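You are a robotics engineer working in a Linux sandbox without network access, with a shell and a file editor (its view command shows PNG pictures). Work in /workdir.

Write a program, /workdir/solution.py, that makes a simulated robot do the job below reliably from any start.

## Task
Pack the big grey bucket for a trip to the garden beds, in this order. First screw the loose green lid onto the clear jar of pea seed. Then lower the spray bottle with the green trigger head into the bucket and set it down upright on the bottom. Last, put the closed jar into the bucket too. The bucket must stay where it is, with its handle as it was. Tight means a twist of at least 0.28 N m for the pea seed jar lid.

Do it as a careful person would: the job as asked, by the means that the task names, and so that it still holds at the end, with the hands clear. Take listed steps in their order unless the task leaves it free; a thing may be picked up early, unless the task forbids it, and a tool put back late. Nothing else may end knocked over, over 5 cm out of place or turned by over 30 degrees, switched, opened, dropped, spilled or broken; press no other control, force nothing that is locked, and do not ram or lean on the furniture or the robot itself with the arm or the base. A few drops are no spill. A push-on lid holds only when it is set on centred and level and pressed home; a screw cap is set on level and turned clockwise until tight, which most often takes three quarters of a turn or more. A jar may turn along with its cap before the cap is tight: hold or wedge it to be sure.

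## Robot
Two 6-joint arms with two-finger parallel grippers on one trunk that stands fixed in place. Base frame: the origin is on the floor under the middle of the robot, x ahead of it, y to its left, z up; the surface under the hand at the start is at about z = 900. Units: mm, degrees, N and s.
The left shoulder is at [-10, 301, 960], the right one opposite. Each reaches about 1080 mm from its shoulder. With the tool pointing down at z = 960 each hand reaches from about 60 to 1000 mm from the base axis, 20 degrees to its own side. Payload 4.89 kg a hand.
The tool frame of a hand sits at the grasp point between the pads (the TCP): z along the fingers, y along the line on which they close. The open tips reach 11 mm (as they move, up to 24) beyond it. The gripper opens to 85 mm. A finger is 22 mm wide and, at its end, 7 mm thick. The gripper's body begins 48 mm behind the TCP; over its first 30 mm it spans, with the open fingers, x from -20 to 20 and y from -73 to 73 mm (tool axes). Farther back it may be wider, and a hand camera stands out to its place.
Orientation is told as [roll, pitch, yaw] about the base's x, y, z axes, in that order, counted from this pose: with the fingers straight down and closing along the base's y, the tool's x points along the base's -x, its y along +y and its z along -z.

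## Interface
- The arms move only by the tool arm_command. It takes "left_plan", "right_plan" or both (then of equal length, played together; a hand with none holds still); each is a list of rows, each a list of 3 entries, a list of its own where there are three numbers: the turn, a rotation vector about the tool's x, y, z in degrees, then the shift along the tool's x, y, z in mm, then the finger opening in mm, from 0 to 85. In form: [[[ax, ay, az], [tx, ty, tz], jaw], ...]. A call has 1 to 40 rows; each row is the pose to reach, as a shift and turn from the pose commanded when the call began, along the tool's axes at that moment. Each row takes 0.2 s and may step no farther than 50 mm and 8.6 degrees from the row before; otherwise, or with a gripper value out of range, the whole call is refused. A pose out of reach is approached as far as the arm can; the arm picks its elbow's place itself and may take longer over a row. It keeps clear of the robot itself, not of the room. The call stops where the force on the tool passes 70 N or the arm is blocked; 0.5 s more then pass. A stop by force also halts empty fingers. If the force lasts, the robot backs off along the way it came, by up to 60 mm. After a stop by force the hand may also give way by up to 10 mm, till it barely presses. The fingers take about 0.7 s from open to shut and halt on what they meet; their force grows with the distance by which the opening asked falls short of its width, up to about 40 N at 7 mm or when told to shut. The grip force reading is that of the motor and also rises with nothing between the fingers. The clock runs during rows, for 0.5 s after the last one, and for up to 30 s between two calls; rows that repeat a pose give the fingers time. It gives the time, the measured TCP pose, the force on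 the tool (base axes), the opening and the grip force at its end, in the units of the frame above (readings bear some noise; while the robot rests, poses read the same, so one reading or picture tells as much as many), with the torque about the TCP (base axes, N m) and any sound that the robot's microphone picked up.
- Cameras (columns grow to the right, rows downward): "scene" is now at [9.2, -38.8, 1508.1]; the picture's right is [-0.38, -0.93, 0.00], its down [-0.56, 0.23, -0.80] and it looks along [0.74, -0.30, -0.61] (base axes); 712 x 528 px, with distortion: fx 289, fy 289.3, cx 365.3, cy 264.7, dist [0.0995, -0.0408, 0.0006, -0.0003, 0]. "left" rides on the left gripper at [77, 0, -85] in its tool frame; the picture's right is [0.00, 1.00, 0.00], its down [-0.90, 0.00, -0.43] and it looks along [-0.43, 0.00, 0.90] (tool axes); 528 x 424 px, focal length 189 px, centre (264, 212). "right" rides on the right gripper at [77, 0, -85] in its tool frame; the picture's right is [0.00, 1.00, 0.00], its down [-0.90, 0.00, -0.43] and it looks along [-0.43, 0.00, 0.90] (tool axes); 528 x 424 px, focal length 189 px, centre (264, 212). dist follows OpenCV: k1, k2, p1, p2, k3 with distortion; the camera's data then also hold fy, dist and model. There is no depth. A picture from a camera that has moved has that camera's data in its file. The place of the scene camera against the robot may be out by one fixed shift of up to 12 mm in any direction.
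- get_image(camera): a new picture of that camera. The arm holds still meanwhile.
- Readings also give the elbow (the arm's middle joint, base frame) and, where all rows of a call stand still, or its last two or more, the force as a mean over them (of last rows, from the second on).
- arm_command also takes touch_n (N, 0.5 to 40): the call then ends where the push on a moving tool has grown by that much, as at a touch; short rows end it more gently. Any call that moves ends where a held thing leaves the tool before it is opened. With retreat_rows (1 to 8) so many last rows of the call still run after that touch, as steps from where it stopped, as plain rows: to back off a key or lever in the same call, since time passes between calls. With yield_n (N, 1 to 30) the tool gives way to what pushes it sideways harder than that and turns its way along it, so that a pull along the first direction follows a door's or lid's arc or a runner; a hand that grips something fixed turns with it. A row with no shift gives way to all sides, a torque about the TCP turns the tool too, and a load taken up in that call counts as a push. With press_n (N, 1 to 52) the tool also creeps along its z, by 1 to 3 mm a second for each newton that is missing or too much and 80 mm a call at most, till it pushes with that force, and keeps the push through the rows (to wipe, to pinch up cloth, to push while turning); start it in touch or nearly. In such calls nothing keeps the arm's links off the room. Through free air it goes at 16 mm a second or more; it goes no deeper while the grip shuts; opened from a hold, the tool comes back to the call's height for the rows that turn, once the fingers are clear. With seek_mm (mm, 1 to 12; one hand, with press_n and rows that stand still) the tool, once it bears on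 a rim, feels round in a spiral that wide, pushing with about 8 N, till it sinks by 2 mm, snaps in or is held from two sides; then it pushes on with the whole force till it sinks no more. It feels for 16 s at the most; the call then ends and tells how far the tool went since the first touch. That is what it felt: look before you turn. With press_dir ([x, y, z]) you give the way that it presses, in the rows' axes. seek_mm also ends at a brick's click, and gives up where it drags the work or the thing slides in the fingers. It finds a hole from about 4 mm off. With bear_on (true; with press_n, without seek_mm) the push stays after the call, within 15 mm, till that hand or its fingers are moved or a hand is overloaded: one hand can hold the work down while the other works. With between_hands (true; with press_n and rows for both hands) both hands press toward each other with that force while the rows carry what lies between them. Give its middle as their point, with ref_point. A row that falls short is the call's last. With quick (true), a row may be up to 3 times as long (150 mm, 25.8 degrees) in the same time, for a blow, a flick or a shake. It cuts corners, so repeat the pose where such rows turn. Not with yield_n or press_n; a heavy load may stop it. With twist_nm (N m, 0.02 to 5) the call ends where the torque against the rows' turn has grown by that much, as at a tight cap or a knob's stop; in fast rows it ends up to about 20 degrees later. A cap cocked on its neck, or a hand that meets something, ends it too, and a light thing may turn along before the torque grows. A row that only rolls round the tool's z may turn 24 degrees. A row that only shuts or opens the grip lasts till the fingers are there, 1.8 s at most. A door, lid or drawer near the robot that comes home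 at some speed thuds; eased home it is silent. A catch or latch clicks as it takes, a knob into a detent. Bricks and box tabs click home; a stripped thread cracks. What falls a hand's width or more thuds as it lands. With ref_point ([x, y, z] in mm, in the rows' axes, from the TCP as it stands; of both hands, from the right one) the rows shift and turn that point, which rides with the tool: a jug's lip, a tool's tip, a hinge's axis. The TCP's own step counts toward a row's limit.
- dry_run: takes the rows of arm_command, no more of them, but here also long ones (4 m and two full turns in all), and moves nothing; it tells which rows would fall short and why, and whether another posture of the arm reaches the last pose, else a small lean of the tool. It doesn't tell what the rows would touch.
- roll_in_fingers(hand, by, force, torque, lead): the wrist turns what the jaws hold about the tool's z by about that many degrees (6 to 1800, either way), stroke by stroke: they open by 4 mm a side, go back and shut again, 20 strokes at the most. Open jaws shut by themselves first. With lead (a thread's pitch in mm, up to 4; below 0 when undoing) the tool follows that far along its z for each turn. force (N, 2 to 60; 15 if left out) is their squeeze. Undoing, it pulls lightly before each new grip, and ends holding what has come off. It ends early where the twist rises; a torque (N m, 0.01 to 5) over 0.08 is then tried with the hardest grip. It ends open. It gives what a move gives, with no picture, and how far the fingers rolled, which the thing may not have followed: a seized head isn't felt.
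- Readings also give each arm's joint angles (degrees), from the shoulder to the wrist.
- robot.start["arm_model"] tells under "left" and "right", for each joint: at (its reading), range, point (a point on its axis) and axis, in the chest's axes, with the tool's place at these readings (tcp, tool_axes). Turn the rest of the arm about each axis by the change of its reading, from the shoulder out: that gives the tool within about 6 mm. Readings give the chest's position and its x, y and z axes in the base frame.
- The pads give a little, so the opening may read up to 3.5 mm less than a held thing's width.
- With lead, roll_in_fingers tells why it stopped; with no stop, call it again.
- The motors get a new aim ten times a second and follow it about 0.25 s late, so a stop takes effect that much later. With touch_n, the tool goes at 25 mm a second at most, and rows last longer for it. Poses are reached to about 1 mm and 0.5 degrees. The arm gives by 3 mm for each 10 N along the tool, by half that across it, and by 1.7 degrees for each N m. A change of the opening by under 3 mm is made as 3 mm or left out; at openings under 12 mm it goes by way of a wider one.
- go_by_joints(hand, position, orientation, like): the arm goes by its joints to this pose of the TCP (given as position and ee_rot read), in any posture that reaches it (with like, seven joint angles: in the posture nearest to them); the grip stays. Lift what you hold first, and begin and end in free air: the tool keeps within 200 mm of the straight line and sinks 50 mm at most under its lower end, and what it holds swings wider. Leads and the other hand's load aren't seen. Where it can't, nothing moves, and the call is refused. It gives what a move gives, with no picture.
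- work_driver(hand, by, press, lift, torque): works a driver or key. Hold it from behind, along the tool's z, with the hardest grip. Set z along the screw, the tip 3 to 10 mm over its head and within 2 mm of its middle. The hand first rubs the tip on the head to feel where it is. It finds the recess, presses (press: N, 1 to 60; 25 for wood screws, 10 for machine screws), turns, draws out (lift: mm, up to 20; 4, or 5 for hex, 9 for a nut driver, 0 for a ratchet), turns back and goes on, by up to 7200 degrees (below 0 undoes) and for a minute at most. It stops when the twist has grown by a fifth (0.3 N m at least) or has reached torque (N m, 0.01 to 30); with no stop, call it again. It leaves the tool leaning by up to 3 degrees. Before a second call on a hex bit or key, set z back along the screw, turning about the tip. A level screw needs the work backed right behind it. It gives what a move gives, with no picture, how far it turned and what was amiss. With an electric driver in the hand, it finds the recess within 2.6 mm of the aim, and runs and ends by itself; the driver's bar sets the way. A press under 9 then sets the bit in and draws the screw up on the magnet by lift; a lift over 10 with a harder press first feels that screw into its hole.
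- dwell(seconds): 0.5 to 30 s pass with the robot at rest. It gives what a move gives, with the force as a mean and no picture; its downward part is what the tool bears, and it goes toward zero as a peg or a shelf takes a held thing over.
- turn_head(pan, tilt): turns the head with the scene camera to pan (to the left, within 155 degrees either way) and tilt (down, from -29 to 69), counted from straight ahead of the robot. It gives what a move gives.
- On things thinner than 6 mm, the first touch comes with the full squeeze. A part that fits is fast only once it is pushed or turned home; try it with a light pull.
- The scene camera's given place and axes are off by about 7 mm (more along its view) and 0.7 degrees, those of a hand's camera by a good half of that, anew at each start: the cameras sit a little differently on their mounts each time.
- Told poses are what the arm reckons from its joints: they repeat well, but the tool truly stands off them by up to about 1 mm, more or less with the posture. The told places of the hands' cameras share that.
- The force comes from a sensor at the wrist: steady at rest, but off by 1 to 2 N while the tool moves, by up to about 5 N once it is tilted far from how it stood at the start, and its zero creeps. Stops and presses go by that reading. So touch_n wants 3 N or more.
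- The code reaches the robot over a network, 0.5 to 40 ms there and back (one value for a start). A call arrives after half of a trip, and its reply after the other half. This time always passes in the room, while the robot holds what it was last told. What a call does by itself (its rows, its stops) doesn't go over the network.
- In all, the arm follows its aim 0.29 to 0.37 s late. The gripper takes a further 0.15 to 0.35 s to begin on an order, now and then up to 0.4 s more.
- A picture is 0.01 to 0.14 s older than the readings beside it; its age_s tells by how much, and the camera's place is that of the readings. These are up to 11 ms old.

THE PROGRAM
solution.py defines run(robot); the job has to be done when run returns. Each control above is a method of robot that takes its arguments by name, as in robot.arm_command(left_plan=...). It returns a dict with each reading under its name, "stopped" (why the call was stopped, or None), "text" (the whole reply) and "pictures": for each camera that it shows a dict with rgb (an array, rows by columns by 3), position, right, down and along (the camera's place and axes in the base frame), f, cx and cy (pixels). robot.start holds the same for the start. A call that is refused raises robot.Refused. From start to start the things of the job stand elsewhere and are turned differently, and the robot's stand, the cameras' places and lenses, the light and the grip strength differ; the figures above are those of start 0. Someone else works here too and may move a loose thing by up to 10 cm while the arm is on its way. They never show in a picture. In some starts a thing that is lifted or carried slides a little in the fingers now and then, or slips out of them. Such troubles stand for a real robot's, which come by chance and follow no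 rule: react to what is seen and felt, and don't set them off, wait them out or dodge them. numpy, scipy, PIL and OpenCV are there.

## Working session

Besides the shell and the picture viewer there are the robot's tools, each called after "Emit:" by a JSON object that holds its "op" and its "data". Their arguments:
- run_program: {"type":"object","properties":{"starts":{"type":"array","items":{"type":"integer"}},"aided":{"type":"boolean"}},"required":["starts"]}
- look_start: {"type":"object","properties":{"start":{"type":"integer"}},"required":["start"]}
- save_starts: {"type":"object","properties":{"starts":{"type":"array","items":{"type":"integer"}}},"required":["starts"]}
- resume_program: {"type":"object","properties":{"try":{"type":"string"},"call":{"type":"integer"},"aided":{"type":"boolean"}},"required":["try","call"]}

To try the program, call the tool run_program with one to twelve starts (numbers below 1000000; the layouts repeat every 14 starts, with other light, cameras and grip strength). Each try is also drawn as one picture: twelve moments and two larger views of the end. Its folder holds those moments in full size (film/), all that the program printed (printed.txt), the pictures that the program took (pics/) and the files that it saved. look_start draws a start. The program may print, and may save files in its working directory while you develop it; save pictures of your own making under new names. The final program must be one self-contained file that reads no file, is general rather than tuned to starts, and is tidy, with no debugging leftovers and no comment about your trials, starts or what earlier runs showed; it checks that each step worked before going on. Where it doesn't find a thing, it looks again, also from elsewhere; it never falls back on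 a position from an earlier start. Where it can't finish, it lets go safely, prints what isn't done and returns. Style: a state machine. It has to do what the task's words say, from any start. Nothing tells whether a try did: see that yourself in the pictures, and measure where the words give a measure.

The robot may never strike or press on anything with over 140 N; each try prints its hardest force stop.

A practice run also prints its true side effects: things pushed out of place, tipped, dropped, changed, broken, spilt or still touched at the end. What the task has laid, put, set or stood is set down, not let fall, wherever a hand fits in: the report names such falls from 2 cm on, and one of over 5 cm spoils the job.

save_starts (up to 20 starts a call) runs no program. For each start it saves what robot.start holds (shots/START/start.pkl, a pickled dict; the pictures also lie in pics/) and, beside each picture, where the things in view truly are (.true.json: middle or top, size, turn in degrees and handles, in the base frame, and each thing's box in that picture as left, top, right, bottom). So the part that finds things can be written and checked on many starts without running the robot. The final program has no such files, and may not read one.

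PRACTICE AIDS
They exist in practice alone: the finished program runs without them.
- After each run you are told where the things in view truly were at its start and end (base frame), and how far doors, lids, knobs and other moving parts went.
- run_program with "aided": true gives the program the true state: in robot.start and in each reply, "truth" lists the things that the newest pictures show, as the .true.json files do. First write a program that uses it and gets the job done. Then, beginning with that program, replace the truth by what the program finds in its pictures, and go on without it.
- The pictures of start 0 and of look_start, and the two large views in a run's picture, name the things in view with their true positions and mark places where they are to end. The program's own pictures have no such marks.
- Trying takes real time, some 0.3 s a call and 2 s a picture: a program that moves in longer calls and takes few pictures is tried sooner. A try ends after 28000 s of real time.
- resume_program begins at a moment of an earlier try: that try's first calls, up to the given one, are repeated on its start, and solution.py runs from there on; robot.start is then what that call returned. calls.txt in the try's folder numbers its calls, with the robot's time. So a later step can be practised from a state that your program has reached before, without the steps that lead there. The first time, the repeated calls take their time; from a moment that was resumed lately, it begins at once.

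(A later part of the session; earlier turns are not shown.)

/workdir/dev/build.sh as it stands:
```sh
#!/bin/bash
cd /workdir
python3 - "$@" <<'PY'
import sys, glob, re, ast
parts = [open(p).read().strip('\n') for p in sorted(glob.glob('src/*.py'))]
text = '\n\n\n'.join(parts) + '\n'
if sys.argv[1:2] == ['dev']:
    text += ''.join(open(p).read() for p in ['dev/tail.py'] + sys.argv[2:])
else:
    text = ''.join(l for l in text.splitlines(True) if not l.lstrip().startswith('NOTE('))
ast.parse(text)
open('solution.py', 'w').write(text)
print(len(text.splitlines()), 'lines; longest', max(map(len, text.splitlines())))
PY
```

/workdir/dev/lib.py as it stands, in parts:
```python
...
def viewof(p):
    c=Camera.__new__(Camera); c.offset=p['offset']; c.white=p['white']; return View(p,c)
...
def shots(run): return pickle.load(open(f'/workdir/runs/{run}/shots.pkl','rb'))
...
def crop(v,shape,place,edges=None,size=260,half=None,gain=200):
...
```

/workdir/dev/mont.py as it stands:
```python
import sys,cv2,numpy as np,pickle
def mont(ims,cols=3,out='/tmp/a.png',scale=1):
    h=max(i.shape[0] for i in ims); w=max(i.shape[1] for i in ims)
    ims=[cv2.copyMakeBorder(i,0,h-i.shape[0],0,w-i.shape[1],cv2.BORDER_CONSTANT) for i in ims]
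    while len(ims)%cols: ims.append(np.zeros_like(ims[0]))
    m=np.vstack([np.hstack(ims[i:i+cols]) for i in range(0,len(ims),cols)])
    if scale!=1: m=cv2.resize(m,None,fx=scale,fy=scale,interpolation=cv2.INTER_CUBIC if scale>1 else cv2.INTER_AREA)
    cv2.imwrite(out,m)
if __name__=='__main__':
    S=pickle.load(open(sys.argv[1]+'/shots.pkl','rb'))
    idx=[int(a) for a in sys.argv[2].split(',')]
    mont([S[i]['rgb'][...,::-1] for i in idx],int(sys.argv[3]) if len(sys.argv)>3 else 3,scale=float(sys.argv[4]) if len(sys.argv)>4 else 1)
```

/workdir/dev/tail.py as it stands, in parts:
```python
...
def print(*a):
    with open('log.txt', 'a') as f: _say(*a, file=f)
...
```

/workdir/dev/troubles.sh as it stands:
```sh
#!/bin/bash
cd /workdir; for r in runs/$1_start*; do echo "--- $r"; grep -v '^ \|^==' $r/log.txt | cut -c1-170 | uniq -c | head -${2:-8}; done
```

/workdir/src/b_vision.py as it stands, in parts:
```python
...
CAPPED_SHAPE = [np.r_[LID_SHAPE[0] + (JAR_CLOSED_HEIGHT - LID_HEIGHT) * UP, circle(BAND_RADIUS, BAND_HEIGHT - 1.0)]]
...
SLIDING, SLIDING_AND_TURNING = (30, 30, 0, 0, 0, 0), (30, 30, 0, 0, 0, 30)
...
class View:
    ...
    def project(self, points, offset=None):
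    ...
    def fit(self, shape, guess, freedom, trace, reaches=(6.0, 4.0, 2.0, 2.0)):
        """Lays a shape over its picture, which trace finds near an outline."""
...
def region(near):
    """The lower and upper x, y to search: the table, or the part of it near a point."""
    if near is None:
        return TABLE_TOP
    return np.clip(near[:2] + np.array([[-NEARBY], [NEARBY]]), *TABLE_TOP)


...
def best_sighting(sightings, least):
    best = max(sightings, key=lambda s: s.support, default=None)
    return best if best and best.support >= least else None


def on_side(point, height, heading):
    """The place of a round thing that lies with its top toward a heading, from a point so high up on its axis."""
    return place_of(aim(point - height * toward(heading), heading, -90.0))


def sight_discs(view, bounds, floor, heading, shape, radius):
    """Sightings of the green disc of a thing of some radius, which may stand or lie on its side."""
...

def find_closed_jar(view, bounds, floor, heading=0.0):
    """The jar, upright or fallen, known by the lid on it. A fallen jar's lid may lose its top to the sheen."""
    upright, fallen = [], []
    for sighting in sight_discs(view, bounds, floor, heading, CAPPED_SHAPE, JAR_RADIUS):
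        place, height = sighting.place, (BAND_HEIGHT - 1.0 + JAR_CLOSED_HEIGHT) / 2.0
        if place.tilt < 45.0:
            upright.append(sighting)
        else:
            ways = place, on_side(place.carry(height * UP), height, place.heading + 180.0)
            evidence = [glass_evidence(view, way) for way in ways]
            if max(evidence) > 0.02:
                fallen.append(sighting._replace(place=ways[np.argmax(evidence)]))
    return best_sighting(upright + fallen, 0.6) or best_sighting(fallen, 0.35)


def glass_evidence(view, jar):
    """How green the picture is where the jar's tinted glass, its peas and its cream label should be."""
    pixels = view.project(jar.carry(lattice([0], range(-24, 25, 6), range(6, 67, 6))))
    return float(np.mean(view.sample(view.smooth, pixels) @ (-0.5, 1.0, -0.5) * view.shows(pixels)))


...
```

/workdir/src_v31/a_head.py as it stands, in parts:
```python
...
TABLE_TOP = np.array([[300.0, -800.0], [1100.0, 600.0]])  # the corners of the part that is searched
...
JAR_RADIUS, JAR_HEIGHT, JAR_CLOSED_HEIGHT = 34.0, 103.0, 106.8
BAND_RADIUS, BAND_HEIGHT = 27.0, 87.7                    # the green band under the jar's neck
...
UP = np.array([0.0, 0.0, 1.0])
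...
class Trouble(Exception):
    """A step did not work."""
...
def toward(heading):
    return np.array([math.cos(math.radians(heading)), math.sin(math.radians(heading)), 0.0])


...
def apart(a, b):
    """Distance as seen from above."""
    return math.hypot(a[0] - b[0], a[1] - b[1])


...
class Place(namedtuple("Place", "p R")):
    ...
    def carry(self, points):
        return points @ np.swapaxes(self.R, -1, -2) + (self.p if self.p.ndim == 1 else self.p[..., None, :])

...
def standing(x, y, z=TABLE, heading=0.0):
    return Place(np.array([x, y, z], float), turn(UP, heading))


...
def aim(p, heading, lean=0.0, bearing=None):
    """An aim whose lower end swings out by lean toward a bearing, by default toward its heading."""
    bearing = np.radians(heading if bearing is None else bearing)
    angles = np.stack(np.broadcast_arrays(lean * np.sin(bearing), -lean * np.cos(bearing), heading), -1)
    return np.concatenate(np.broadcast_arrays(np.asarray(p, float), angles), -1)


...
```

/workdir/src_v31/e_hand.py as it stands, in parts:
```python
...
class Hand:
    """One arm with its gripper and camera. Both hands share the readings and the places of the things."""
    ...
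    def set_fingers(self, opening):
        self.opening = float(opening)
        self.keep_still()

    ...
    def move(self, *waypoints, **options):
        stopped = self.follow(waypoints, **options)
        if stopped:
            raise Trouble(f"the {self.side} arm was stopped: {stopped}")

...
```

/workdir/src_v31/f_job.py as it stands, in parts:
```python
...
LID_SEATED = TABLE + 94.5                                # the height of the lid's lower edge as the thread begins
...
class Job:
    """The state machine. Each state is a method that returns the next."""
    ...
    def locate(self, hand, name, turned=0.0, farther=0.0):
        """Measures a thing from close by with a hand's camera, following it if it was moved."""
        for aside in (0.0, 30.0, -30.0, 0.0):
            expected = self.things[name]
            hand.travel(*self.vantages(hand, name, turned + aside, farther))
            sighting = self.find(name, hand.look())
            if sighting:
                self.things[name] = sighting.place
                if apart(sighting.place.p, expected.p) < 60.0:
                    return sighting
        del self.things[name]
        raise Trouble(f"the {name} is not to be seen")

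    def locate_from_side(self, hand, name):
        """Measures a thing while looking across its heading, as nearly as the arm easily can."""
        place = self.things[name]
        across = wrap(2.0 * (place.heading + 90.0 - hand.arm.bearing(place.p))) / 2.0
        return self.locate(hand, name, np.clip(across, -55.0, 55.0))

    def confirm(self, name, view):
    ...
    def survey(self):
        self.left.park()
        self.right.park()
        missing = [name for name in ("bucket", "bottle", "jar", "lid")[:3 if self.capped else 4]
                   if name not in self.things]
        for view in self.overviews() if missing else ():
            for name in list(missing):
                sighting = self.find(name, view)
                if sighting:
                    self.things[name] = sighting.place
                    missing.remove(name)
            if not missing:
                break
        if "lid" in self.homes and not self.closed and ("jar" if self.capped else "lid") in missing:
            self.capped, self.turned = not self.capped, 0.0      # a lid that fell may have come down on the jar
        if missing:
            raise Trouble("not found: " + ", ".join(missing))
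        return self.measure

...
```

```bash
cd /workdir; cut -c1-210 runs/033_start177/log.txt | sed -n 14,75p
```

```text
   [8] jar [ 519.1 -117.4    0. ] sup 1.00 err [-2.9  0.6  0. ]
   [9] jar [ 519.9 -119.6    0. ] sup 1.00 err [-2.1 -1.6  0. ]
   [10] jar [ 519.3 -115.4    0. ] sup 0.97 err [-2.7  2.6  0. ]
   [11] jar [ 522.4 -115.8    0. ] sup 1.00 err [0.4 2.2 0. ]
== take_lid #30 t=72.6
   [12] lid [550.1 230.2   0. ] sup 0.93 err [0.1 0.2 0. ]
INJECTED moved lid [33.1 -3.1  0. ]
   [13] lid [549.9 230.1   0. ] sup 0.98 err [-0.1  0.1  0. ]
take_lid: the lid is not where it was
== recover #37 t=86.1
== survey #42 t=95.9
   [14] bottle [ 890.8 -548.4  -60.3] sup 0.98 err [ 30.1 -22.9  -2.3]
   [14] jar [ 530.7 -123.5    0. ] sup 0.97 err [ 8.7 -5.5  0. ]
   [14] lid [559.1 230.8   0. ] sup 0.94 err [9.1 0.8 0. ]
== measure #44 t=97.0
   [15] bucket [779.5 -91.6   0. ] sup 0.88 err [ 5.5 -3.6  0. ]
   [16] jar [ 521.9 -118.4    0. ] sup 1.00 err [-0.1 -0.4  0. ]
   [17] bucket [772.9 -91.2   0. ] sup 0.76 err [-1.1 -3.2  0. ]
   [18] bottle [ 860.2 -525.3  -57.4] sup 0.82 err [-0.5  0.3  0.6]
== take_lid #53 t=114.3
   [19] lid [550.  230.2   0. ] sup 0.94 err [-0.   0.2  0. ]
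   [20] lid [549.6 230.2   0. ] sup 0.87 err [-0.4  0.2  0. ]
   grip 57.60 [-0.1 -0.1  0.3] [ 0.  0. -0.]
   [21] in hand lid gap 57.6 F 41.3 [-0.2 -0.1 -0.8] believed [549.5 230.7 924.8   0.3  -0.1   0. ] seen [549.5 231.5 924.3   0.3   0.5   0. ] sup 0.86 true [550. 231. 925. -90.   0.]
== hold_jar #62 t=129.1
   hold 30 35.00
   [22] jar [ 521.9 -118.8  -49.4] sup 1.00 err [-0.1 -0.8  0. ]
== seat_lid #68 t=143.6
   [23] in hand lid gap 57.6 F 42.0 [-0.4 -0.3 -0.4] believed [549.5 231.5 924.3   0.3   0.4   0. ] seen [549.5 231.5 924.2   0.3   0.4   0. ] sup 0.85 true [550. 231. 925. -90.   0.]
   #70 arm_command ['stopped in row 7 (left hand): the held thing left the tool; the commanded pose is now the measured o']
seat_lid: the left arm was stopped: stopped in row 7 (left hand): the held thing left the tool; the commanded pose is now the measured one
== recover #70 t=146.0
== survey #80 t=170.6
   [24] bottle [ 891.1 -548.5  -60.1] sup 0.95 err [ 30.4 -23.   -2.1]
   [24] jar [ 530.4 -123.7    0. ] sup 1.00 err [ 8.4 -5.7  0. ]
   [24] lid [583.  255.8   0. ] sup 0.98 err [10.   1.8  0. ]
== measure #82 t=171.7
   [25] bucket [779.5 -91.6   0. ] sup 0.89 err [ 5.5 -3.6  0. ]
   [26] jar [ 521.7 -118.5    0. ] sup 1.00 err [-0.3 -0.5  0. ]
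   [27] bucket [772.7 -91.3   0. ] sup 0.79 err [-1.3 -3.3  0. ]
   [28] bottle [ 860.  -525.1  -57.3] sup 0.80 err [-0.7  0.4  0.7]
== take_lid #91 t=188.6
   [29] lid [573.  254.7   0. ] sup 0.98 err [-0.   0.7  0. ]
   [30] lid [572.4 254.7   0. ] sup 0.95 err [-0.6  0.7  0. ]
   grip 57.60 [-0.1 -0.4  0. ] [ 0.1 -0.   0. ]
   [31] in hand lid gap 57.6 F 42.0 [-0.2 -0.1 -0.8] believed [572.  254.6 925.   -0.   -0.1  -0.4] seen [572.6 255.1 924.8   0.    0.3  -0.4] sup 0.87 true [573. 255. 925. 165.   0.]
== hold_jar #100 t=203.8
   hold 30 35.00
   [32] jar [ 522.1 -118.7  -49.4] sup 1.00 err [ 0.1 -0.7  0. ]
== seat_lid #106 t=218.1
   [33] in hand lid gap 57.6 F 41.8 [-0.4  0.  -0.2] believed [572.7 255.1 924.7   0.    0.3  -0.4] seen [572.6 255.1 924.7   0.    0.4  -0.4] sup 0.88 true [573. 255. 925. 165.   0.]
   #108 arm_command ['stopped in row 8 (left hand): the held thing left the tool; the commanded pose is now the measured o']
seat_lid: the left arm was stopped: stopped in row 8 (left hand): the held thing left the tool; the commanded pose is now the measured one
== recover #108 t=220.6
== survey #118 t=245.5
   [34] bottle [ 891.  -548.6  -60.1] sup 0.95 err [ 30.3 -23.   -2.1]
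   [34] jar [ 530.1 -123.8    0. ] sup 0.95 err [ 8.1 -5.8  0. ]
   [34] lid [594.3 290.3   0. ] sup 1.00 err [9.3 1.3 0. ]
== measure #120 t=246.6
   [35] bucket [779.4 -91.5   0. ] sup 0.89 err [ 5.4 -3.5  0. ]
   [36] jar [ 521.4 -118.5    0. ] sup 1.00 err [-0.6 -0.5  0. ]
   [37] bucket [773.  -91.4   0. ] sup 0.82 err [-1.  -3.4  0. ]
```

```bash
cd /workdir; cut -c1-210 runs/033_start170/log.txt | sed -n 75,110p; python - <<'EOF'
exec(open('/workdir/dev/lib.py').read())
ims=[]
for run in ('033_start170','033_start177'):
    S=shots(run); k=[i for i,p in enumerate(S) if p['state']=='seat_lid'][-1]
    row=[]
    for i in range(k+1,k+10):
        p=S[i]; v=viewof(p); t=p['truth'].get('jar'); print(run,i,p['cam'],p['capped'],p['truth'].get('lid'))
        if not t: continue
        c=v.project(np.array(t['centre'])+40*UP); half=30; size=240; kk=size/(2*half)
        M=np.array([[kk,0,size/2-kk*c[0]],[0,kk,size/2-kk*c[1]]])
        row.append(cv2.warpAffine(p['rgb'][...,::-1].copy(),M,(size,size),flags=cv2.INTER_CUBIC))
    while len(row)<8: row.append(row[0]*0)
    ims.append(np.hstack(row[:8]))
cv2.imwrite('/tmp/f.png',np.vstack(ims))
EOF
```

```text
== survey #128 t=270.2
   [36] bottle [ 640.  -263.   -81.6] sup 0.98 err [24.7  0.2 -1.6]
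   [36] jar NOT FOUND true [636.  14. 900. -99.   0.]
   [36] lid [749.2  32.1   5. ] LYING sup 0.68 err [113.2  18.1   0. ]
   [37] jar NOT FOUND true [636.  14. 900. -99.   0.]
   [38] jar NOT FOUND true [636.  14. 900. -99.   0.]
   [39] jar NOT FOUND true [636.  14. 900. -99.   0.]
   [40] jar NOT FOUND true [636.  14. 900. -99.   0.]
   [41] jar NOT FOUND true [636.  14. 900. -99.   0.]
   [42] jar NOT FOUND true [636.  14. 900. -99.   0.]
   [43] jar NOT FOUND true [636.  14. 900. -99.   0.]
   [44] jar NOT FOUND true [636.  14. 900. -99.   0.]
survey: not found: jar
== recover #150 t=306.6
== survey #155 t=319.8
   [45] bottle [ 640.4 -263.   -82.9] sup 0.97 err [25.2  0.2 -2.9]
   [45] jar NOT FOUND true [636.  14. 900. -99.   0.]
   [45] lid [750.4  24.8   2.9] LYING sup 0.68 err [114.4  10.8   0. ]
   [46] jar NOT FOUND true [636.  14. 900. -99.   0.]
   [47] jar NOT FOUND true [636.  14. 900. -99.   0.]
   [48] jar NOT FOUND true [636.  14. 900. -99.   0.]
   [49] jar NOT FOUND true [636.  14. 900. -99.   0.]
   [50] jar NOT FOUND true [636.  14. 900. -99.   0.]
   [51] jar NOT FOUND true [636.  14. 900. -99.   0.]
   [52] jar NOT FOUND true [636.  14. 900. -99.   0.]
   [53] jar NOT FOUND true [636.  14. 900. -99.   0.]
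survey: not found: jar
== recover #177 t=356.6
== survey #182 t=369.9
   [54] bottle [ 640.2 -262.9  -81.9] sup 0.98 err [24.9  0.2 -1.9]
   [54] jar NOT FOUND true [636.  14. 900. -99.   0.]
   [54] lid [749.   32.3   6.3] LYING sup 0.68 err [113.   18.3   0. ]
   [55] jar NOT FOUND true [636.  14. 900. -99.   0.]
   [56] jar NOT FOUND true [636.  14. 900. -99.   0.]
   [57] jar NOT FOUND true [636.  14. 900. -99.   0.]
   [58] jar NOT FOUND true [636.  14. 900. -99.   0.]
033_start170 36 scene False None
033_start170 37 scene False None
033_start170 38 scene False None
033_start170 39 left False None
033_start170 40 left False {'name': 'pea seed jar lid', 'centre': [636.0, 14.0, 1002.0], 'size': [58.0, 57.0, 15.0], 'yaw': 40.0, 'tilt': 0, 'foot_top_z': [994.0, 1009.0]}
033_start170 41 right False None
033_start170 42 right False {'name': 'pea seed jar lid', 'centre': [636.0, 14.0, 1002.0], 'size': [58.0, 57.0, 15.0], 'yaw': 40.0, 'tilt': 0, 'foot_top_z': [994.0, 1009.0]}
033_start170 43 right False {'name': 'pea seed jar lid', 'centre': [636.0, 14.0, 1002.0], 'size': [58.0, 57.0, 15.0], 'yaw': 40.0, 'tilt': 0, 'foot_top_z': [994.0, 1009.0]}
033_start170 44 right False {'name': 'pea seed jar lid', 'centre': [636.0, 14.0, 1002.0], 'size': [58.0, 57.0, 15.0], 'yaw': 40.0, 'tilt': 0, 'foot_top_z': [994.0, 1009.0]}
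033_start177 46 scene False None
033_start177 47 scene False None
033_start177 48 scene False None
033_start177 49 left False None
033_start177 50 left False {'name': 'pea seed jar lid', 'centre': [522.0, -119.0, 1002.0], 'size': [58.0, 57.0, 15.0], 'yaw': -145.0, 'tilt': 0, 'foot_top_z': [994.0, 1009.0]}
033_start177 51 right False None
033_start177 52 right False {'name': 'pea seed jar lid', 'centre': [522.0, -119.0, 1002.0], 'size': [58.0, 57.0, 15.0], 'yaw': -145.0, 'tilt': 0, 'foot_top_z': [994.0, 1009.0]}
033_start177 53 right False {'name': 'pea seed jar lid', 'centre': [522.0, -119.0, 1002.0], 'size': [58.0, 57.0, 15.0], 'yaw': -145.0, 'tilt': 0, 'foot_top_z': [994.0, 1009.0]}
033_start177 54 right False {'name': 'pea seed jar lid', 'centre': [522.0, -119.0, 1002.0], 'size': [58.0, 57.0, 15.0], 'yaw': -145.0, 'tilt': 0, 'foot_top_z': [994.0, 1009.0]}
```

View /tmp/f.png

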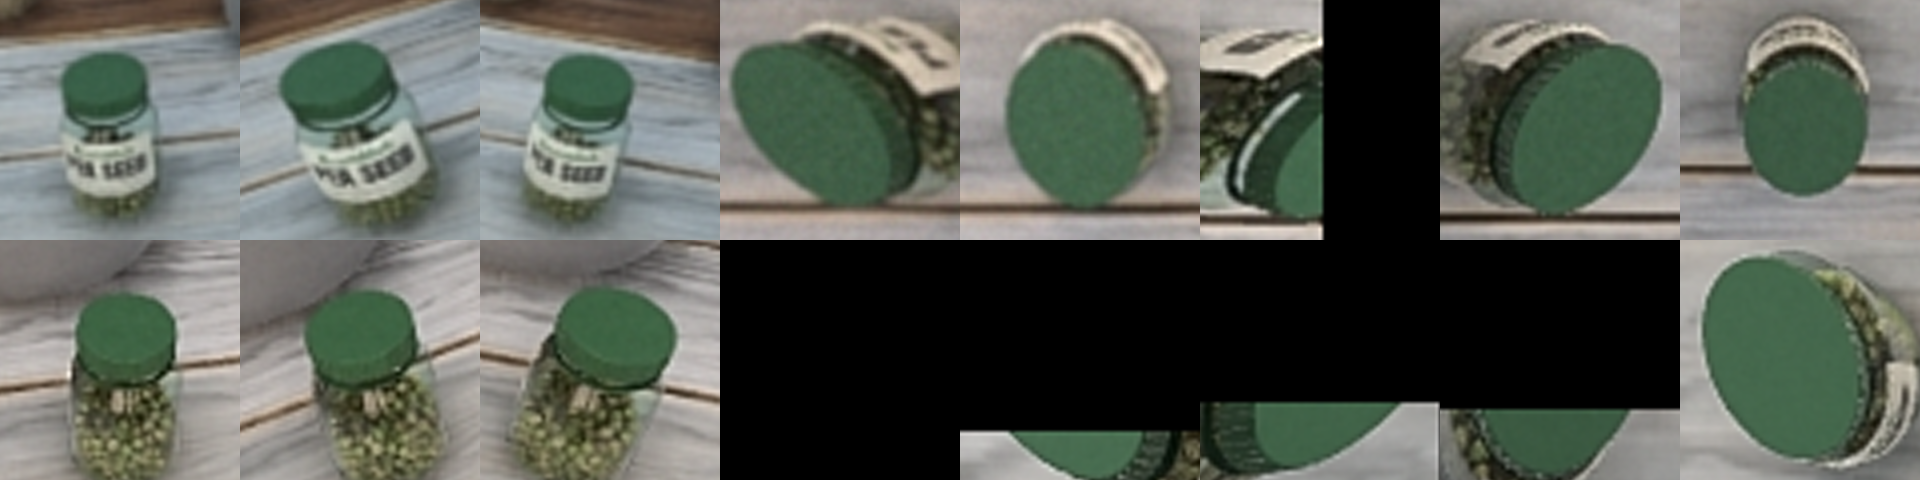

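```bash
cd /workdir; python - <<'EOF'
p='/workdir/src/f_job.py'; s=open(p).read()
s=s.replace('''        del self.things[name]
        raise Trouble(f"the {name} is not to be seen")
''','''        del self.things[name]
        self.miss(name)

    def miss(self, *names):
        """Reports things as not seen. A lid that left the hand may have come down on the jar, or fallen off it."""
        if {"jar", "lid"} & set(names) and "lid" in self.homes and not self.closed:
            self.capped = not self.capped
        raise Trouble("not to be seen: " + ", ".join(names))
''')
s=s.replace('''        if "lid" in self.homes and not self.closed and ("jar" if self.capped else "lid") in missing:
            self.capped, self.turned = not self.capped, 0.0      # a lid that fell may have come down on the jar
        if missing:
            raise Trouble("not found: " + ", ".join(missing))
''','''        if missing:
            self.miss(*missing)
''')
open(p,'w').write(s)
EOF
grep -n "miss" src/f_job.py; cat > dev/fault_drop.py <<'EOF'

_done = set(); _rng = np.random.default_rng(); _H = _rng.choice([19.5, 23.0, 56.0], p=[0.5, 0.25, 0.25])
_command = Hand.command
def _faulty_command(self, turns, shifts, **options):
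    r = _command(self, turns, shifts, **options)
    if _S.state == 'seat_lid' and self.side == 'left' and self.aim[2] < LID_SEATED + _H and apart(self.aim, self.things['jar'].p) < 15 and 'b' not in _done:
        _done.add('b'); print('INJECTED drop over neck', _H); keep = self.opening; self.set_fingers(70); self.opening = keep
    return r
Hand.command = _faulty_command
def pack_bottle(self): return None
Job.pack_bottle = pack_bottle
EOF
dev/build.sh dev dev/fault_drop.py
```

```text
99:        self.miss(name)
101:    def miss(self, *names):
159:            raise Trouble(f"the fingers missed the {name}")
298:        missing = [name for name in ("bucket", "bottle", "jar", "lid")[:3 if self.capped else 4]
300:        for view in self.overviews() if missing else ():
301:            for name in list(missing):
305:                    missing.remove(name)
306:            if not missing:
308:        if missing:
309:            self.miss(*missing)
396:            raise Trouble("the fingers missed the jar")
1606 lines; longest 298
```

Emit:
{"op": "run_program", "data": {"starts": [170,177,179,180,181,182,183,184], "aided": true}}

```text
start 170: the program ran to its end; ended at 441 s after 204 calls; force stops 0; side effects: none; picture: runs/034_start170/film.png
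truly, at the start (base frame, mm): pea seed jar middle [637.0, 13.0, 951.0], turned -99.0 degrees; plant mister middle [617.0, -273.0, 1012.0], turned 100.0 degrees; bucket middle [850.0, -191.0, 1032.0], turned -90.0 degrees; plant mister trigger middle [622.0, -304.0, 1078.0], turned to -0.0 degrees (shut 0.0, open 20.0); bucket handle middle [717.0, -191.0, 1138.0], turned to 93.0 degrees (shut 93.0, open -93.0)
truly, at the end (base frame, mm): pea seed jar middle [636.0, 17.0, 951.0], turned -99.0 degrees; plant mister middle [617.0, -273.0, 1012.0], turned 100.0 degrees; bucket middle [850.0, -191.0, 1032.0], turned -90.0 degrees; plant mister trigger middle [622.0, -304.0, 1078.0], turned to -0.0 degrees (shut 0.0, open 20.0); bucket handle middle [717.0, -191.0, 1138.0], turned to 93.0 degrees (shut 93.0, open -93.0); pea seed jar lid middle [636.0, 17.0, 999.0], turned -13.0 degrees
truly, parts that move: plant mister trigger turns from 0 (shut) to 20 (open) degrees: -0 at the start, -0 to -0 on the way, -0 at the end; bucket handle turns from 93 (shut) to -93 (open) degrees: 93 at the start, 93 to 93 on the way, 93 at the end

start 177: the program ran to its end; ended at 335 s after 145 calls; force stops 0; side effects: none; picture: runs/034_start177/film.png
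truly, at the start (base frame, mm): pea seed jar middle [522.0, -118.0, 951.0], turned 119.0 degrees; plant mister middle [866.0, -534.0, 1012.0], turned 122.0 degrees; bucket middle [774.0, -88.0, 1032.0], turned 91.0 degrees
truly, at the end (base frame, mm): pea seed jar middle [523.0, -119.0, 951.0], turned 118.0 degrees; plant mister middle [866.0, -534.0, 1012.0], turned 122.0 degrees; bucket middle [774.0, -88.0, 1032.0], turned 91.0 degrees; plant mister trigger middle [883.0, -560.0, 1078.0], turned to -0.0 degrees (shut 0.0, open 20.0); watering wand middle [813.0, -789.0, 958.0], turned -90.0 degrees; wand valve middle [1097.0, -757.0, 954.0], turned to -0.0 degrees (shut 0.0, open 90.0)
truly, parts that move: plant mister trigger turns from 0 (shut) to 20 (open) degrees: -0 at the start, -0 to -0 on the way, -0 at the end; wand valve turns from 0 (shut) to 90 (open) degrees: -0 at the start, -0 to -0 on the way, -0 at the end; bucket handle turns from 93 (shut) to -93 (open) degrees: 93 at the start, 93 to 93 on the way, 93 at the end

start 179: the program ran to its end; ended at 336 s after 148 calls; force stops 0; side effects: none; picture: runs/034_start179/film.png
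truly, at the start (base frame, mm): pea seed jar middle [434.0, -73.0, 951.0], turned 4.0 degrees; plant mister middle [771.0, -430.0, 1012.0], turned -101.0 degrees; bucket middle [679.0, -87.0, 1032.0], turned 63.0 degrees
truly, at the end (base frame, mm): pea seed jar middle [434.0, -73.0, 951.0], turned 4.0 degrees; plant mister middle [771.0, -430.0, 1012.0], turned -101.0 degrees; bucket middle [679.0, -87.0, 1032.0], turned 63.0 degrees; plant mister trigger middle [777.0, -399.0, 1078.0], turned to -0.0 degrees (shut 0.0, open 20.0); bucket handle middle [797.0, -147.0, 1138.0], turned to 93.0 degrees (shut 93.0, open -93.0); watering wand middle [813.0, -789.0, 958.0], turned -90.0 degrees
truly, parts that move: bucket handle turns from 93 (shut) to -93 (open) degrees: 93 at the start, 93 to 93 on the way, 93 at the end; plant mister trigger turns from 0 (shut) to 20 (open) degrees: -0 at the start, -0 to -0 on the way, -0 at the end

start 180: the program ran to its end; ended at 294 s after 136 calls; force stops 0; side effects: none; picture: runs/034_start180/film.png
truly, at the start (base frame, mm): pea seed jar middle [551.0, -90.0, 951.0], turned -134.0 degrees; plant mister middle [621.0, -497.0, 1012.0], turned -1.0 degrees; bucket middle [808.0, -42.0, 1032.0], turned 21.0 degrees
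truly, at the end (base frame, mm): pea seed jar middle [551.0, -91.0, 951.0], turned -135.0 degrees; plant mister middle [621.0, -497.0, 1012.0], turned -1.0 degrees; bucket middle [808.0, -42.0, 1032.0], turned 21.0 degrees; plant mister trigger middle [589.0, -496.0, 1078.0], turned to -0.0 degrees (shut 0.0, open 20.0); bucket handle middle [857.0, -166.0, 1138.0], turned to 93.0 degrees (shut 93.0, open -93.0)
truly, parts that move: plant mister trigger turns from 0 (shut) to 20 (open) degrees: -0 at the start, -0 to -0 on the way, -0 at the end; bucket handle turns from 93 (shut) to -93 (open) degrees: 93 at the start, 93 to 93 on the way, 93 at the end

start 181: the program ran to its end; ended at 548 s after 277 calls; force stops 0; side effects: none; picture: runs/034_start181/film.png
truly, at the start (base frame, mm): pea seed jar middle [484.0, 15.0, 951.0], turned 112.0 degrees; plant mister middle [604.0, -396.0, 1012.0], turned -129.0 degrees; bucket middle [778.0, 45.0, 1032.0], turned 173.0 degrees; plant mister trigger middle [624.0, -372.0, 1078.0], turned to -0.0 degrees (shut 0.0, open 20.0)
truly, at the end (base frame, mm): pea seed jar middle [484.0, 14.0, 951.0], turned 111.0 degrees; plant mister middle [604.0, -396.0, 1012.0], turned -129.0 degrees; bucket middle [778.0, 45.0, 1032.0], turned 173.0 degrees; plant mister trigger middle [624.0, -372.0, 1078.0], turned to -0.0 degrees (shut 0.0, open 20.0)
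truly, parts that move: plant mister trigger turns from 0 (shut) to 20 (open) degrees: -0 at the start, -0 to -0 on the way, -0 at the end; bucket handle turns from 93 (shut) to -93 (open) degrees: 93 at the start, 93 to 93 on the way, 93 at the end

start 182: the program ran to its end; ended at 324 s after 140 calls; force stops 0; side effects: none; picture: runs/034_start182/film.png
truly, at the start (base frame, mm): pea seed jar middle [421.0, -9.0, 951.0], turned -154.0 degrees; plant mister middle [838.0, -470.0, 1012.0], turned -44.0 degrees; bucket middle [801.0, -117.0, 1032.0], turned -8.0 degrees
truly, at the end (base frame, mm): pea seed jar middle [422.0, -10.0, 951.0], turned -155.0 degrees; plant mister middle [838.0, -470.0, 1012.0], turned -44.0 degrees; bucket middle [801.0, -117.0, 1032.0], turned -8.0 degrees; plant mister trigger middle [815.0, -449.0, 1078.0], turned to -0.0 degrees (shut 0.0, open 20.0); bucket handle middle [782.0, -249.0, 1138.0], turned to 93.0 degrees (shut 93.0, open -93.0); watering wand middle [863.0, -839.0, 958.0], turned -90.0 degrees
truly, parts that move: bucket handle turns from 93 (shut) to -93 (open) degrees: 93 at the start, 93 to 93 on the way, 93 at the end; plant mister trigger turns from 0 (shut) to 20 (open) degrees: -0 at the start, -0 to -0 on the way, -0 at the end

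start 183: the program ran to its end; ended at 303 s after 137 calls; force stops 0; side effects: none; picture: runs/034_start183/film.png
truly, at the start (base frame, mm): pea seed jar middle [413.0, -43.0, 951.0], turned -114.0 degrees; plant mister middle [567.0, -329.0, 1012.0], turned 77.0 degrees; bucket middle [834.0, 75.0, 1032.0], turned -1.0 degrees; plant mister trigger middle [560.0, -360.0, 1078.0], turned to -0.0 degrees (shut 0.0, open 20.0)
truly, at the end (base frame, mm): pea seed jar middle [413.0, -43.0, 951.0], turned -114.0 degrees; plant mister middle [567.0, -329.0, 1012.0], turned 77.0 degrees; bucket middle [834.0, 75.0, 1032.0], turned -1.0 degrees; plant mister trigger middle [560.0, -360.0, 1078.0], turned to -0.0 degrees (shut 0.0, open 20.0); pea seed jar lid middle [413.0, -43.0, 999.0], turned 134.0 degrees; bucket handle middle [833.0, -58.0, 1138.0], turned to 93.0 degrees (shut 93.0, open -93.0)
truly, parts that move: plant mister trigger turns from 0 (shut) to 20 (open) degrees: -0 at the start, -0 to -0 on the way, -0 at the end; bucket handle turns from 93 (shut) to -93 (open) degrees: 93 at the start, 93 to 93 on the way, 93 at the end

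start 184: the program ran to its end; ended at 319 s after 144 calls; force stops 0; side effects: none; picture: runs/034_start184/film.png
truly, at the start (base frame, mm): pea seed jar middle [637.0, 13.0, 951.0], turned -99.0 degrees; plant mister middle [617.0, -273.0, 1012.0], turned 100.0 degrees; bucket middle [850.0, -191.0, 1032.0], turned -90.0 degrees; plant mister trigger middle [622.0, -304.0, 1078.0], turned to -0.0 degrees (shut 0.0, open 20.0); bucket handle middle [717.0, -191.0, 1138.0], turned to 93.0 degrees (shut 93.0, open -93.0)
truly, at the end (base frame, mm): pea seed jar middle [638.0, 11.0, 951.0], turned -102.0 degrees; plant mister middle [617.0, -273.0, 1012.0], turned 100.0 degrees; bucket middle [850.0, -191.0, 1032.0], turned -90.0 degrees; plant mister trigger middle [622.0, -304.0, 1078.0], turned to -0.0 degrees (shut 0.0, open 20.0); bucket handle middle [717.0, -191.0, 1138.0], turned to 93.0 degrees (shut 93.0, open -93.0); pea seed jar lid middle [638.0, 11.0, 999.0], turned 137.0 degrees
truly, parts that move: plant mister trigger turns from 0 (shut) to 20 (open) degrees: -0 at the start, -0 to -0 on the way, -0 at the end; bucket handle turns from 93 (shut) to -93 (open) degrees: 93 at the start, 93 to 93 on the way, 93 at the end
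```

```bash
cd /workdir; dev/troubles.sh 034 14; for r in runs/034_*; do grep "^==" $r/log.txt | awk '{printf "%s ", $2}'; echo; grep twist $r/log.txt | tail -1; done
```

```text
--- runs/034_start170
      1 seat_lid: the left arm was stopped: stopped in row 9 (left hand): the held thing left the tool; the commanded pose is now the measured one
      1 INJECTED drop over neck 19.5
      1 seat_lid: the lid did not go over the jar's neck
      1 survey: not to be seen: jar, lid
--- runs/034_start177
      1 INJECTED drop over neck 19.5
      1 seat_lid: the lid did not go over the jar's neck
      1 survey: not to be seen: jar
--- runs/034_start179
      1 INJECTED drop over neck 19.5
      1 seat_lid: the lid did not go over the jar's neck
      1 survey: not to be seen: jar, lid
--- runs/034_start180
      1 INJECTED drop over neck 56.0
      1 seat_lid: the lid slipped out of the fingers
      1 survey: not to be seen: jar, lid
--- runs/034_start181
      1 INJECTED drop over neck 56.0
      1 seat_lid: the lid slipped out of the fingers
      1 survey: not to be seen: jar, lid
     10 hold_jar: the jar is not in front of the hand
      1 Not done: screwing the lid on, packing the bottle, packing the jar, the last check
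--- runs/034_start182
      1 INJECTED drop over neck 19.5
      1 seat_lid: the lid did not go over the jar's neck
      1 survey: not to be seen: jar, lid
--- runs/034_start183
      1 INJECTED drop over neck 23.0
      1 seat_lid: the lid slipped out of the fingers
      1 survey: not to be seen: jar, lid
--- runs/034_start184
      1 INJECTED drop over neck 19.5
      1 seat_lid: the lid did not go over the jar's neck
      1 survey: not to be seen: jar
survey measure take_lid hold_jar seat_lid recover survey measure take_lid turn_lid_over take_lid hold_jar seat_lid recover survey recover survey measure hold_jar reach_lid screw_lid leave_jar measure pack_bottle 
   twist 256.90 0.41 990.10 True 0.12
survey measure take_lid hold_jar seat_lid recover survey recover survey measure hold_jar reach_lid screw_lid leave_jar measure pack_bottle 
   twist 262.40 0.45 990.10 True -0.46
survey measure take_lid hold_jar seat_lid recover survey recover survey measure hold_jar reach_lid screw_lid leave_jar measure pack_bottle 
   twist 260.40 0.40 990.70 True -0.31
survey measure take_lid hold_jar seat_lid recover survey recover survey measure hold_jar reach_lid screw_lid leave_jar measure pack_bottle 
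   twist 261.80 0.44 990.70 True -0.05
survey measure take_lid hold_jar seat_lid recover survey recover survey measure hold_jar recover survey measure hold_jar recover survey measure hold_jar recover survey measure hold_jar recover survey measure hold_jar recover survey measure hold_jar recover survey measure hold_jar recover survey measure hold_jar recover survey measure hold_jar recover survey measure hold_jar recover survey 
survey measure take_lid hold_jar seat_lid recover survey recover survey measure hold_jar reach_lid screw_lid leave_jar measure pack_bottle 
   twist 237.30 0.38 991.00 True -0.62
survey measure take_lid hold_jar seat_lid recover survey recover survey measure hold_jar reach_lid screw_lid leave_jar measure pack_bottle 
   twist 262.20 0.43 990.50 True -0.72
survey measure take_lid hold_jar seat_lid recover survey recover survey measure hold_jar reach_lid screw_lid leave_jar measure pack_bottle 
   twist 253.50 0.46 990.90 True 0.04
```

```bash
cd /workdir; grep -n INJECTED -A45 runs/034_start181/log.txt | cut -c1-190; python - <<'EOF'
exec(open('/workdir/dev/lib.py').read())
S=shots('034_start181'); k=[i for i,p in enumerate(S) if p['state']=='hold_jar'][1]
ims=[]
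for i in (k-5,k-3,k):
    p=S[i]; v=viewof(p); print(i,p['cam'],p['truth'].get('lid'))
    t=p['truth']['jar']; pl=standing(*t['centre'][:2]); ims.append(crop(v,CAPPED_SHAPE,pl,None,420))
    print([(round(s.place.tilt),s.support) for s in sight_discs(v,region(pl.p),900.,0.,CAPPED_SHAPE,34)], v.fit(CAPPED_SHAPE,pl,SLIDING,v.green_edges).support)
cv2.imwrite('/tmp/f.png',np.hstack(ims))
EOF
```

```text
28:INJECTED drop over neck 56.0
29-seat_lid: the lid slipped out of the fingers
30-== recover #50 t=111.3
31-== survey #60 t=139.5
32-   [18] bottle [ 617.2 -430.1   50.3] sup 0.98 err [ 19.5 -26.3  -0.7]
33-   [18] jar NOT FOUND true [484.  14. 900. 111.   0.]
34-   [18] lid NOT FOUND true [480.  18. 988.  44.  20.]
35-   [19] jar NOT FOUND true [484.  14. 900. 111.   0.]
36-   [19] lid NOT FOUND true [480.  18. 988.  44.  20.]
37-   [20] jar NOT FOUND true [484.  14. 900. 111.   0.]
38-   [20] lid NOT FOUND true [480.  18. 988.  44.  20.]
39-   [21] jar NOT FOUND true [484.  14. 900. 111.   0.]
40-   [21] lid NOT FOUND true [480.  18. 988.  44.  20.]
41-   [22] jar NOT FOUND true [484.  14. 900. 111.   0.]
42-   [22] lid NOT FOUND true [480.  18. 988.  44.  20.]
43-   [23] jar NOT FOUND true [484.  14. 900. 111.   0.]
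44-   [23] lid NOT FOUND true [480.  18. 988.  44.  20.]
45-   [24] jar NOT FOUND true [484.  14. 900. 111.   0.]
46-   [24] lid NOT FOUND true [480.  18. 988.  44.  20.]
47-   [25] jar NOT FOUND true [484.  14. 900. 111.   0.]
48-   [25] lid NOT FOUND true [480.  18. 988.  44.  20.]
49-   [26] jar NOT FOUND true [484.  14. 900. 111.   0.]
50-   [26] lid NOT FOUND true [480.  18. 988.  44.  20.]
51-survey: not to be seen: jar, lid
52-== recover #81 t=175.1
53-== survey #85 t=187.2
54-   [27] bottle [ 617.1 -430.4   50. ] sup 0.98 err [ 19.4 -26.6  -1. ]
55-   [27] jar [504.4   6.9   0. ] sup 0.84 err [20.4 -7.1  0. ]
56-== measure #87 t=188.6
57-   [28] bucket [799.4  32.8   0. ] sup 0.88 err [ 21.4 -12.2   0. ]
58-   [29] jar [479.7  16.6   0. ] sup 0.64 err [-4.3  2.6  0. ]
59-   [30] bucket [774.5  42.    0. ] sup 0.80 err [-3.5 -3.   0. ]
60-   [31] bottle [ 596.6 -404.5   51.6] sup 0.90 err [-1.1 -0.8  0.6]
61-== hold_jar #96 t=204.8
62-   hold 30 35.00
63-   [32] jar NOT FOUND true [484.  14. 900. 111.   0.]
64-hold_jar: the jar is not in front of the hand
65-== recover #99 t=211.8
66-== survey #104 t=223.2
67-   [33] bottle [ 617.3 -430.4   50.2] sup 0.98 err [ 19.6 -26.6  -0.8]
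68-   [33] jar [504.3   6.9   0. ] sup 0.82 err [20.3 -7.1  0. ]
69-== measure #106 t=224.3
70-   [34] bucket [798.9  32.6   0. ] sup 0.88 err [ 20.9 -12.4   0. ]
71-   [35] jar [479.6  16.9   0. ] sup 0.63 err [-4.4  2.9  0. ]
72-   [36] bucket [774.4  42.4   0. ] sup 0.81 err [-3.6 -2.6  0. ]
73-   [37] bottle [ 596.7 -404.6   51.5] sup 0.87 err [-1.  -0.8  0.5]
27 scene None
[(0, np.float64(0.8245614035087719)), (0, np.float64(0.8421052631578947))] 0.8070175438596491
29 right {'name': 'pea seed jar lid', 'centre': [480.0, 18.0, 1005.0], 'size': [58.0, 57.0, 15.0], 'yaw': 44.0, 'tilt': 20, 'foot_top_z': [988.0, 1023.0]}
[(0, np.float64(0.6382978723404256)), (0, np.float64(0.6382978723404256))] 0.6382978723404256
32 right {'name': 'pea seed jar lid', 'centre': [480.0, 18.0, 1005.0], 'size': [58.0, 57.0, 15.0], 'yaw': 44.0, 'tilt': 20, 'foot_top_z': [988.0, 1023.0]}
[(0, np.float64(0.49038461538461536)), (0, np.float64(0.4807692307692308))] 0.415929203539823
```

View /tmp/f.png

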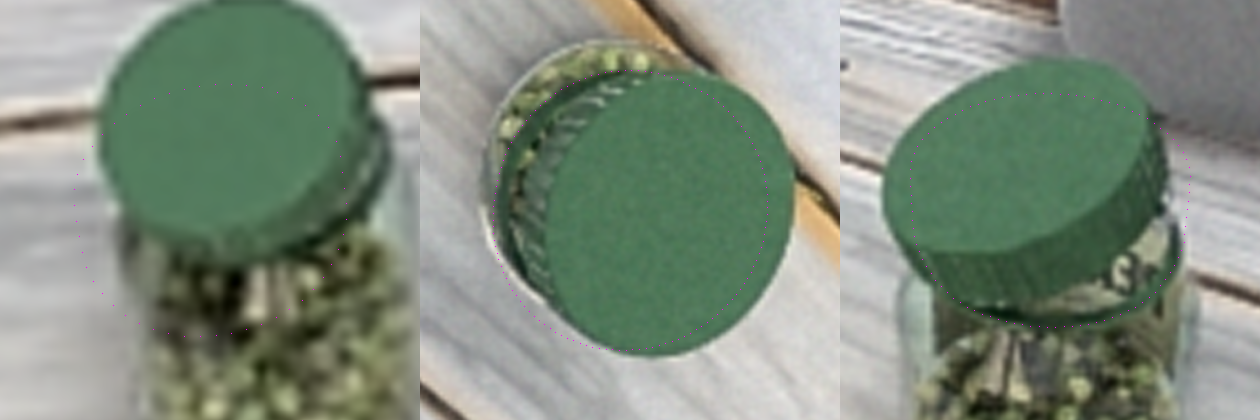

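```bash
cd /workdir; python - <<'EOF'
p='/workdir/src/b_vision.py'; s=open(p).read()
old=s[s.index("def find_closed_jar"):s.index("def glass_evidence")]
new='''def find_closed_jar(view, bounds, floor, heading=0.0):
    """The jar, upright or fallen, known by the lid on it. Near its last place a cocked or shiny lid will do."""
    sightings = []
    for sighting in sight_discs(view, bounds, floor, heading, CAPPED_SHAPE, JAR_RADIUS):
        place, height = sighting.place, (BAND_HEIGHT - 1.0 + JAR_CLOSED_HEIGHT) / 2.0
        if place.tilt < 45.0:
            sightings.append(sighting)
        else:
            ways = place, on_side(place.carry(height * UP), height, place.heading + 180.0)
            evidence = [glass_evidence(view, way) for way in ways]
            if max(evidence) > 0.02:
                sightings.append(sighting._replace(place=ways[np.argmax(evidence)]))
    return best_sighting(sightings, 0.6 if bounds is TABLE_TOP else 0.35)


'''
s=s.replace(old,new); open(p,'w').write(s)
EOF
cat > dev/fault_cock.py <<'EOF'

_done = set(); _rng = np.random.default_rng()
_command = Hand.command
def _faulty_command(self, turns, shifts, **options):
    r = _command(self, turns, shifts, **options)
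    if _S.state == 'seat_lid' and self.side == 'left' and self.aim[2] < LID_SEATED + 19.5 and 'b' not in _done:
        _done.add('b'); d = _rng.uniform(4, 9) * toward(_rng.uniform(0, 360)); self.move(self.aim + np.r_[d, 0, 0, 0])
        print('INJECTED drop off centre', d); self.set_fingers(78); raise Trouble('INJECTED')
    return r
Hand.command = _faulty_command
def pack_bottle(self): return None
Job.pack_bottle = pack_bottle
EOF
dev/build.sh dev dev/fault_cock.py
```

```text
1607 lines; longest 298
```

Emit:
{"op": "run_program", "data": {"starts": [181,185,186,187,188,189], "aided": true}}

```text
start 181: the program ran to its end; ended at 374 s after 195 calls; force stops 0; side effects: none; picture: runs/035_start181/film.png
truly, at the start (base frame, mm): pea seed jar middle [484.0, 15.0, 951.0], turned 112.0 degrees; plant mister middle [604.0, -396.0, 1012.0], turned -129.0 degrees; bucket middle [778.0, 45.0, 1032.0], turned 173.0 degrees; plant mister trigger middle [624.0, -372.0, 1078.0], turned to -0.0 degrees (shut 0.0, open 20.0)
truly, at the end (base frame, mm): pea seed jar middle [487.0, 6.0, 951.0], turned 95.0 degrees; plant mister middle [604.0, -396.0, 1012.0], turned -129.0 degrees; bucket middle [778.0, 45.0, 1032.0], turned 173.0 degrees; pea seed jar lid middle [487.0, 6.0, 1002.0], turned 41.0 degrees; plant mister trigger middle [624.0, -372.0, 1078.0], turned to -0.0 degrees (shut 0.0, open 20.0)
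truly, parts that move: plant mister trigger turns from 0 (shut) to 20 (open) degrees: -0 at the start, -0 to -0 on the way, -0 at the end; bucket handle turns from 93 (shut) to -93 (open) degrees: 93 at the start, 93 to 93 on the way, 93 at the end

start 185: the program ran to its end; ended at 508 s after 286 calls; force stops 0; side effects: none; picture: runs/035_start185/film.png
truly, at the start (base frame, mm): pea seed jar middle [530.0, -154.0, 951.0], turned -130.0 degrees; plant mister middle [683.0, -319.0, 1012.0], turned -76.0 degrees; bucket middle [768.0, -79.0, 1032.0], turned 14.0 degrees; plant mister trigger middle [676.0, -289.0, 1078.0], turned to -0.0 degrees (shut 0.0, open 20.0)
truly, at the end (base frame, mm): pea seed jar middle [541.0, -159.0, 951.0], turned -136.0 degrees; plant mister middle [683.0, -319.0, 1012.0], turned -76.0 degrees; bucket middle [768.0, -79.0, 1032.0], turned 14.0 degrees; plant mister trigger middle [676.0, -289.0, 1078.0], turned to -0.0 degrees (shut 0.0, open 20.0); bucket handle middle [801.0, -208.0, 1138.0], turned to 93.0 degrees (shut 93.0, open -93.0); pea seed jar lid middle [462.0, -188.0, 907.0], turned -23.0 degrees
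truly, parts that move: plant mister trigger turns from 0 (shut) to 20 (open) degrees: -0 at the start, -0 to -0 on the way, -0 at the end; bucket handle turns from 93 (shut) to -93 (open) degrees: 93 at the start, 93 to 93 on the way, 93 at the end

start 186: the program ran to its end; ended at 284 s after 129 calls; force stops 0; side effects: none; picture: runs/035_start186/film.png
truly, at the start (base frame, mm): pea seed jar middle [400.0, -33.0, 951.0], turned -38.0 degrees; plant mister middle [760.0, -568.0, 1012.0], turned -74.0 degrees; bucket middle [779.0, -114.0, 1032.0], turned 166.0 degrees
truly, at the end (base frame, mm): pea seed jar middle [399.0, -33.0, 951.0], turned -39.0 degrees; plant mister middle [760.0, -568.0, 1012.0], turned -74.0 degrees; bucket middle [779.0, -114.0, 1032.0], turned 166.0 degrees; plant mister trigger middle [752.0, -538.0, 1078.0], turned to -0.0 degrees (shut 0.0, open 20.0); watering wand middle [863.0, -789.0, 958.0], turned -90.0 degrees
truly, parts that move: plant mister trigger turns from 0 (shut) to 20 (open) degrees: -0 at the start, -0 to -0 on the way, -0 at the end; bucket handle turns from 93 (shut) to -93 (open) degrees: 93 at the start, 93 to 93 on the way, 93 at the end

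start 187: the program ran to its end; ended at 338 s after 154 calls; force stops 0; side effects: none; picture: runs/035_start187/film.png
truly, at the start (base frame, mm): pea seed jar middle [557.0, 127.0, 951.0], turned -76.0 degrees; plant mister middle [517.0, -338.0, 1012.0], turned -111.0 degrees; bucket middle [774.0, 2.0, 1032.0], turned 0.0 degrees; plant mister trigger middle [528.0, -308.0, 1078.0], turned to -0.0 degrees (shut 0.0, open 20.0)
truly, at the end (base frame, mm): pea seed jar middle [557.0, 128.0, 951.0], turned -76.0 degrees; plant mister middle [517.0, -338.0, 1012.0], turned -111.0 degrees; bucket middle [774.0, 2.0, 1032.0], turned 0.0 degrees; plant mister trigger middle [528.0, -308.0, 1078.0], turned to -0.0 degrees (shut 0.0, open 20.0); bucket handle middle [773.0, -131.0, 1138.0], turned to 93.0 degrees (shut 93.0, open -93.0)
truly, parts that move: plant mister trigger turns from 0 (shut) to 20 (open) degrees: -0 at the start, -0 to -0 on the way, -0 at the end; bucket handle turns from 93 (shut) to -93 (open) degrees: 93 at the start, 93 to 93 on the way, 93 at the end

start 188: the program ran to its end; ended at 325 s after 152 calls; force stops 0; side effects: none; picture: runs/035_start188/film.png
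truly, at the start (base frame, mm): pea seed jar middle [488.0, 49.0, 951.0], turned 6.0 degrees; plant mister middle [502.0, -278.0, 1012.0], turned 50.0 degrees; bucket middle [763.0, 18.0, 1032.0], turned 38.0 degrees; plant mister trigger middle [482.0, -302.0, 1078.0], turned to -0.0 degrees (shut 0.0, open 20.0)
truly, at the end (base frame, mm): pea seed jar middle [487.0, 50.0, 951.0], turned 8.0 degrees; plant mister middle [502.0, -278.0, 1012.0], turned 50.0 degrees; bucket middle [763.0, 18.0, 1032.0], turned 38.0 degrees; plant mister trigger middle [482.0, -302.0, 1078.0], turned to -0.0 degrees (shut 0.0, open 20.0); pea seed jar lid middle [487.0, 50.0, 999.0], turned -4.0 degrees; bucket handle middle [845.0, -86.0, 1138.0], turned to 93.0 degrees (shut 93.0, open -93.0)
truly, parts that move: plant mister trigger turns from 0 (shut) to 20 (open) degrees: -0 at the start, -0 to -0 on the way, -0 at the end; bucket handle turns from 93 (shut) to -93 (open) degrees: 93 at the start, 93 to 93 on the way, 93 at the end

start 189: the program ran to its end; ended at 353 s after 159 calls; force stops 0; side effects: none; picture: runs/035_start189/film.png
truly, at the start (base frame, mm): pea seed jar middle [540.0, -66.0, 951.0], turned 50.0 degrees; plant mister middle [737.0, -463.0, 1012.0], turned -23.0 degrees; bucket middle [782.0, -72.0, 1032.0], turned -94.0 degrees; bucket handle middle [650.0, -63.0, 1138.0], turned to 93.0 degrees (shut 93.0, open -93.0)
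truly, at the end (base frame, mm): pea seed jar middle [541.0, -68.0, 951.0], turned 47.0 degrees; plant mister middle [737.0, -463.0, 1012.0], turned -23.0 degrees; bucket middle [782.0, -72.0, 1032.0], turned -94.0 degrees; plant mister trigger middle [708.0, -451.0, 1078.0], turned to -0.0 degrees (shut 0.0, open 20.0); watering wand middle [913.0, -739.0, 958.0], turned -90.0 degrees; bucket handle middle [650.0, -63.0, 1138.0], turned to 93.0 degrees (shut 93.0, open -93.0)
truly, parts that move: bucket handle turns from 93 (shut) to -93 (open) degrees: 93 at the start, 93 to 93 on the way, 93 at the end; plant mister trigger turns from 0 (shut) to 20 (open) degrees: -0 at the start, -0 to -0 on the way, -0 at the end
```

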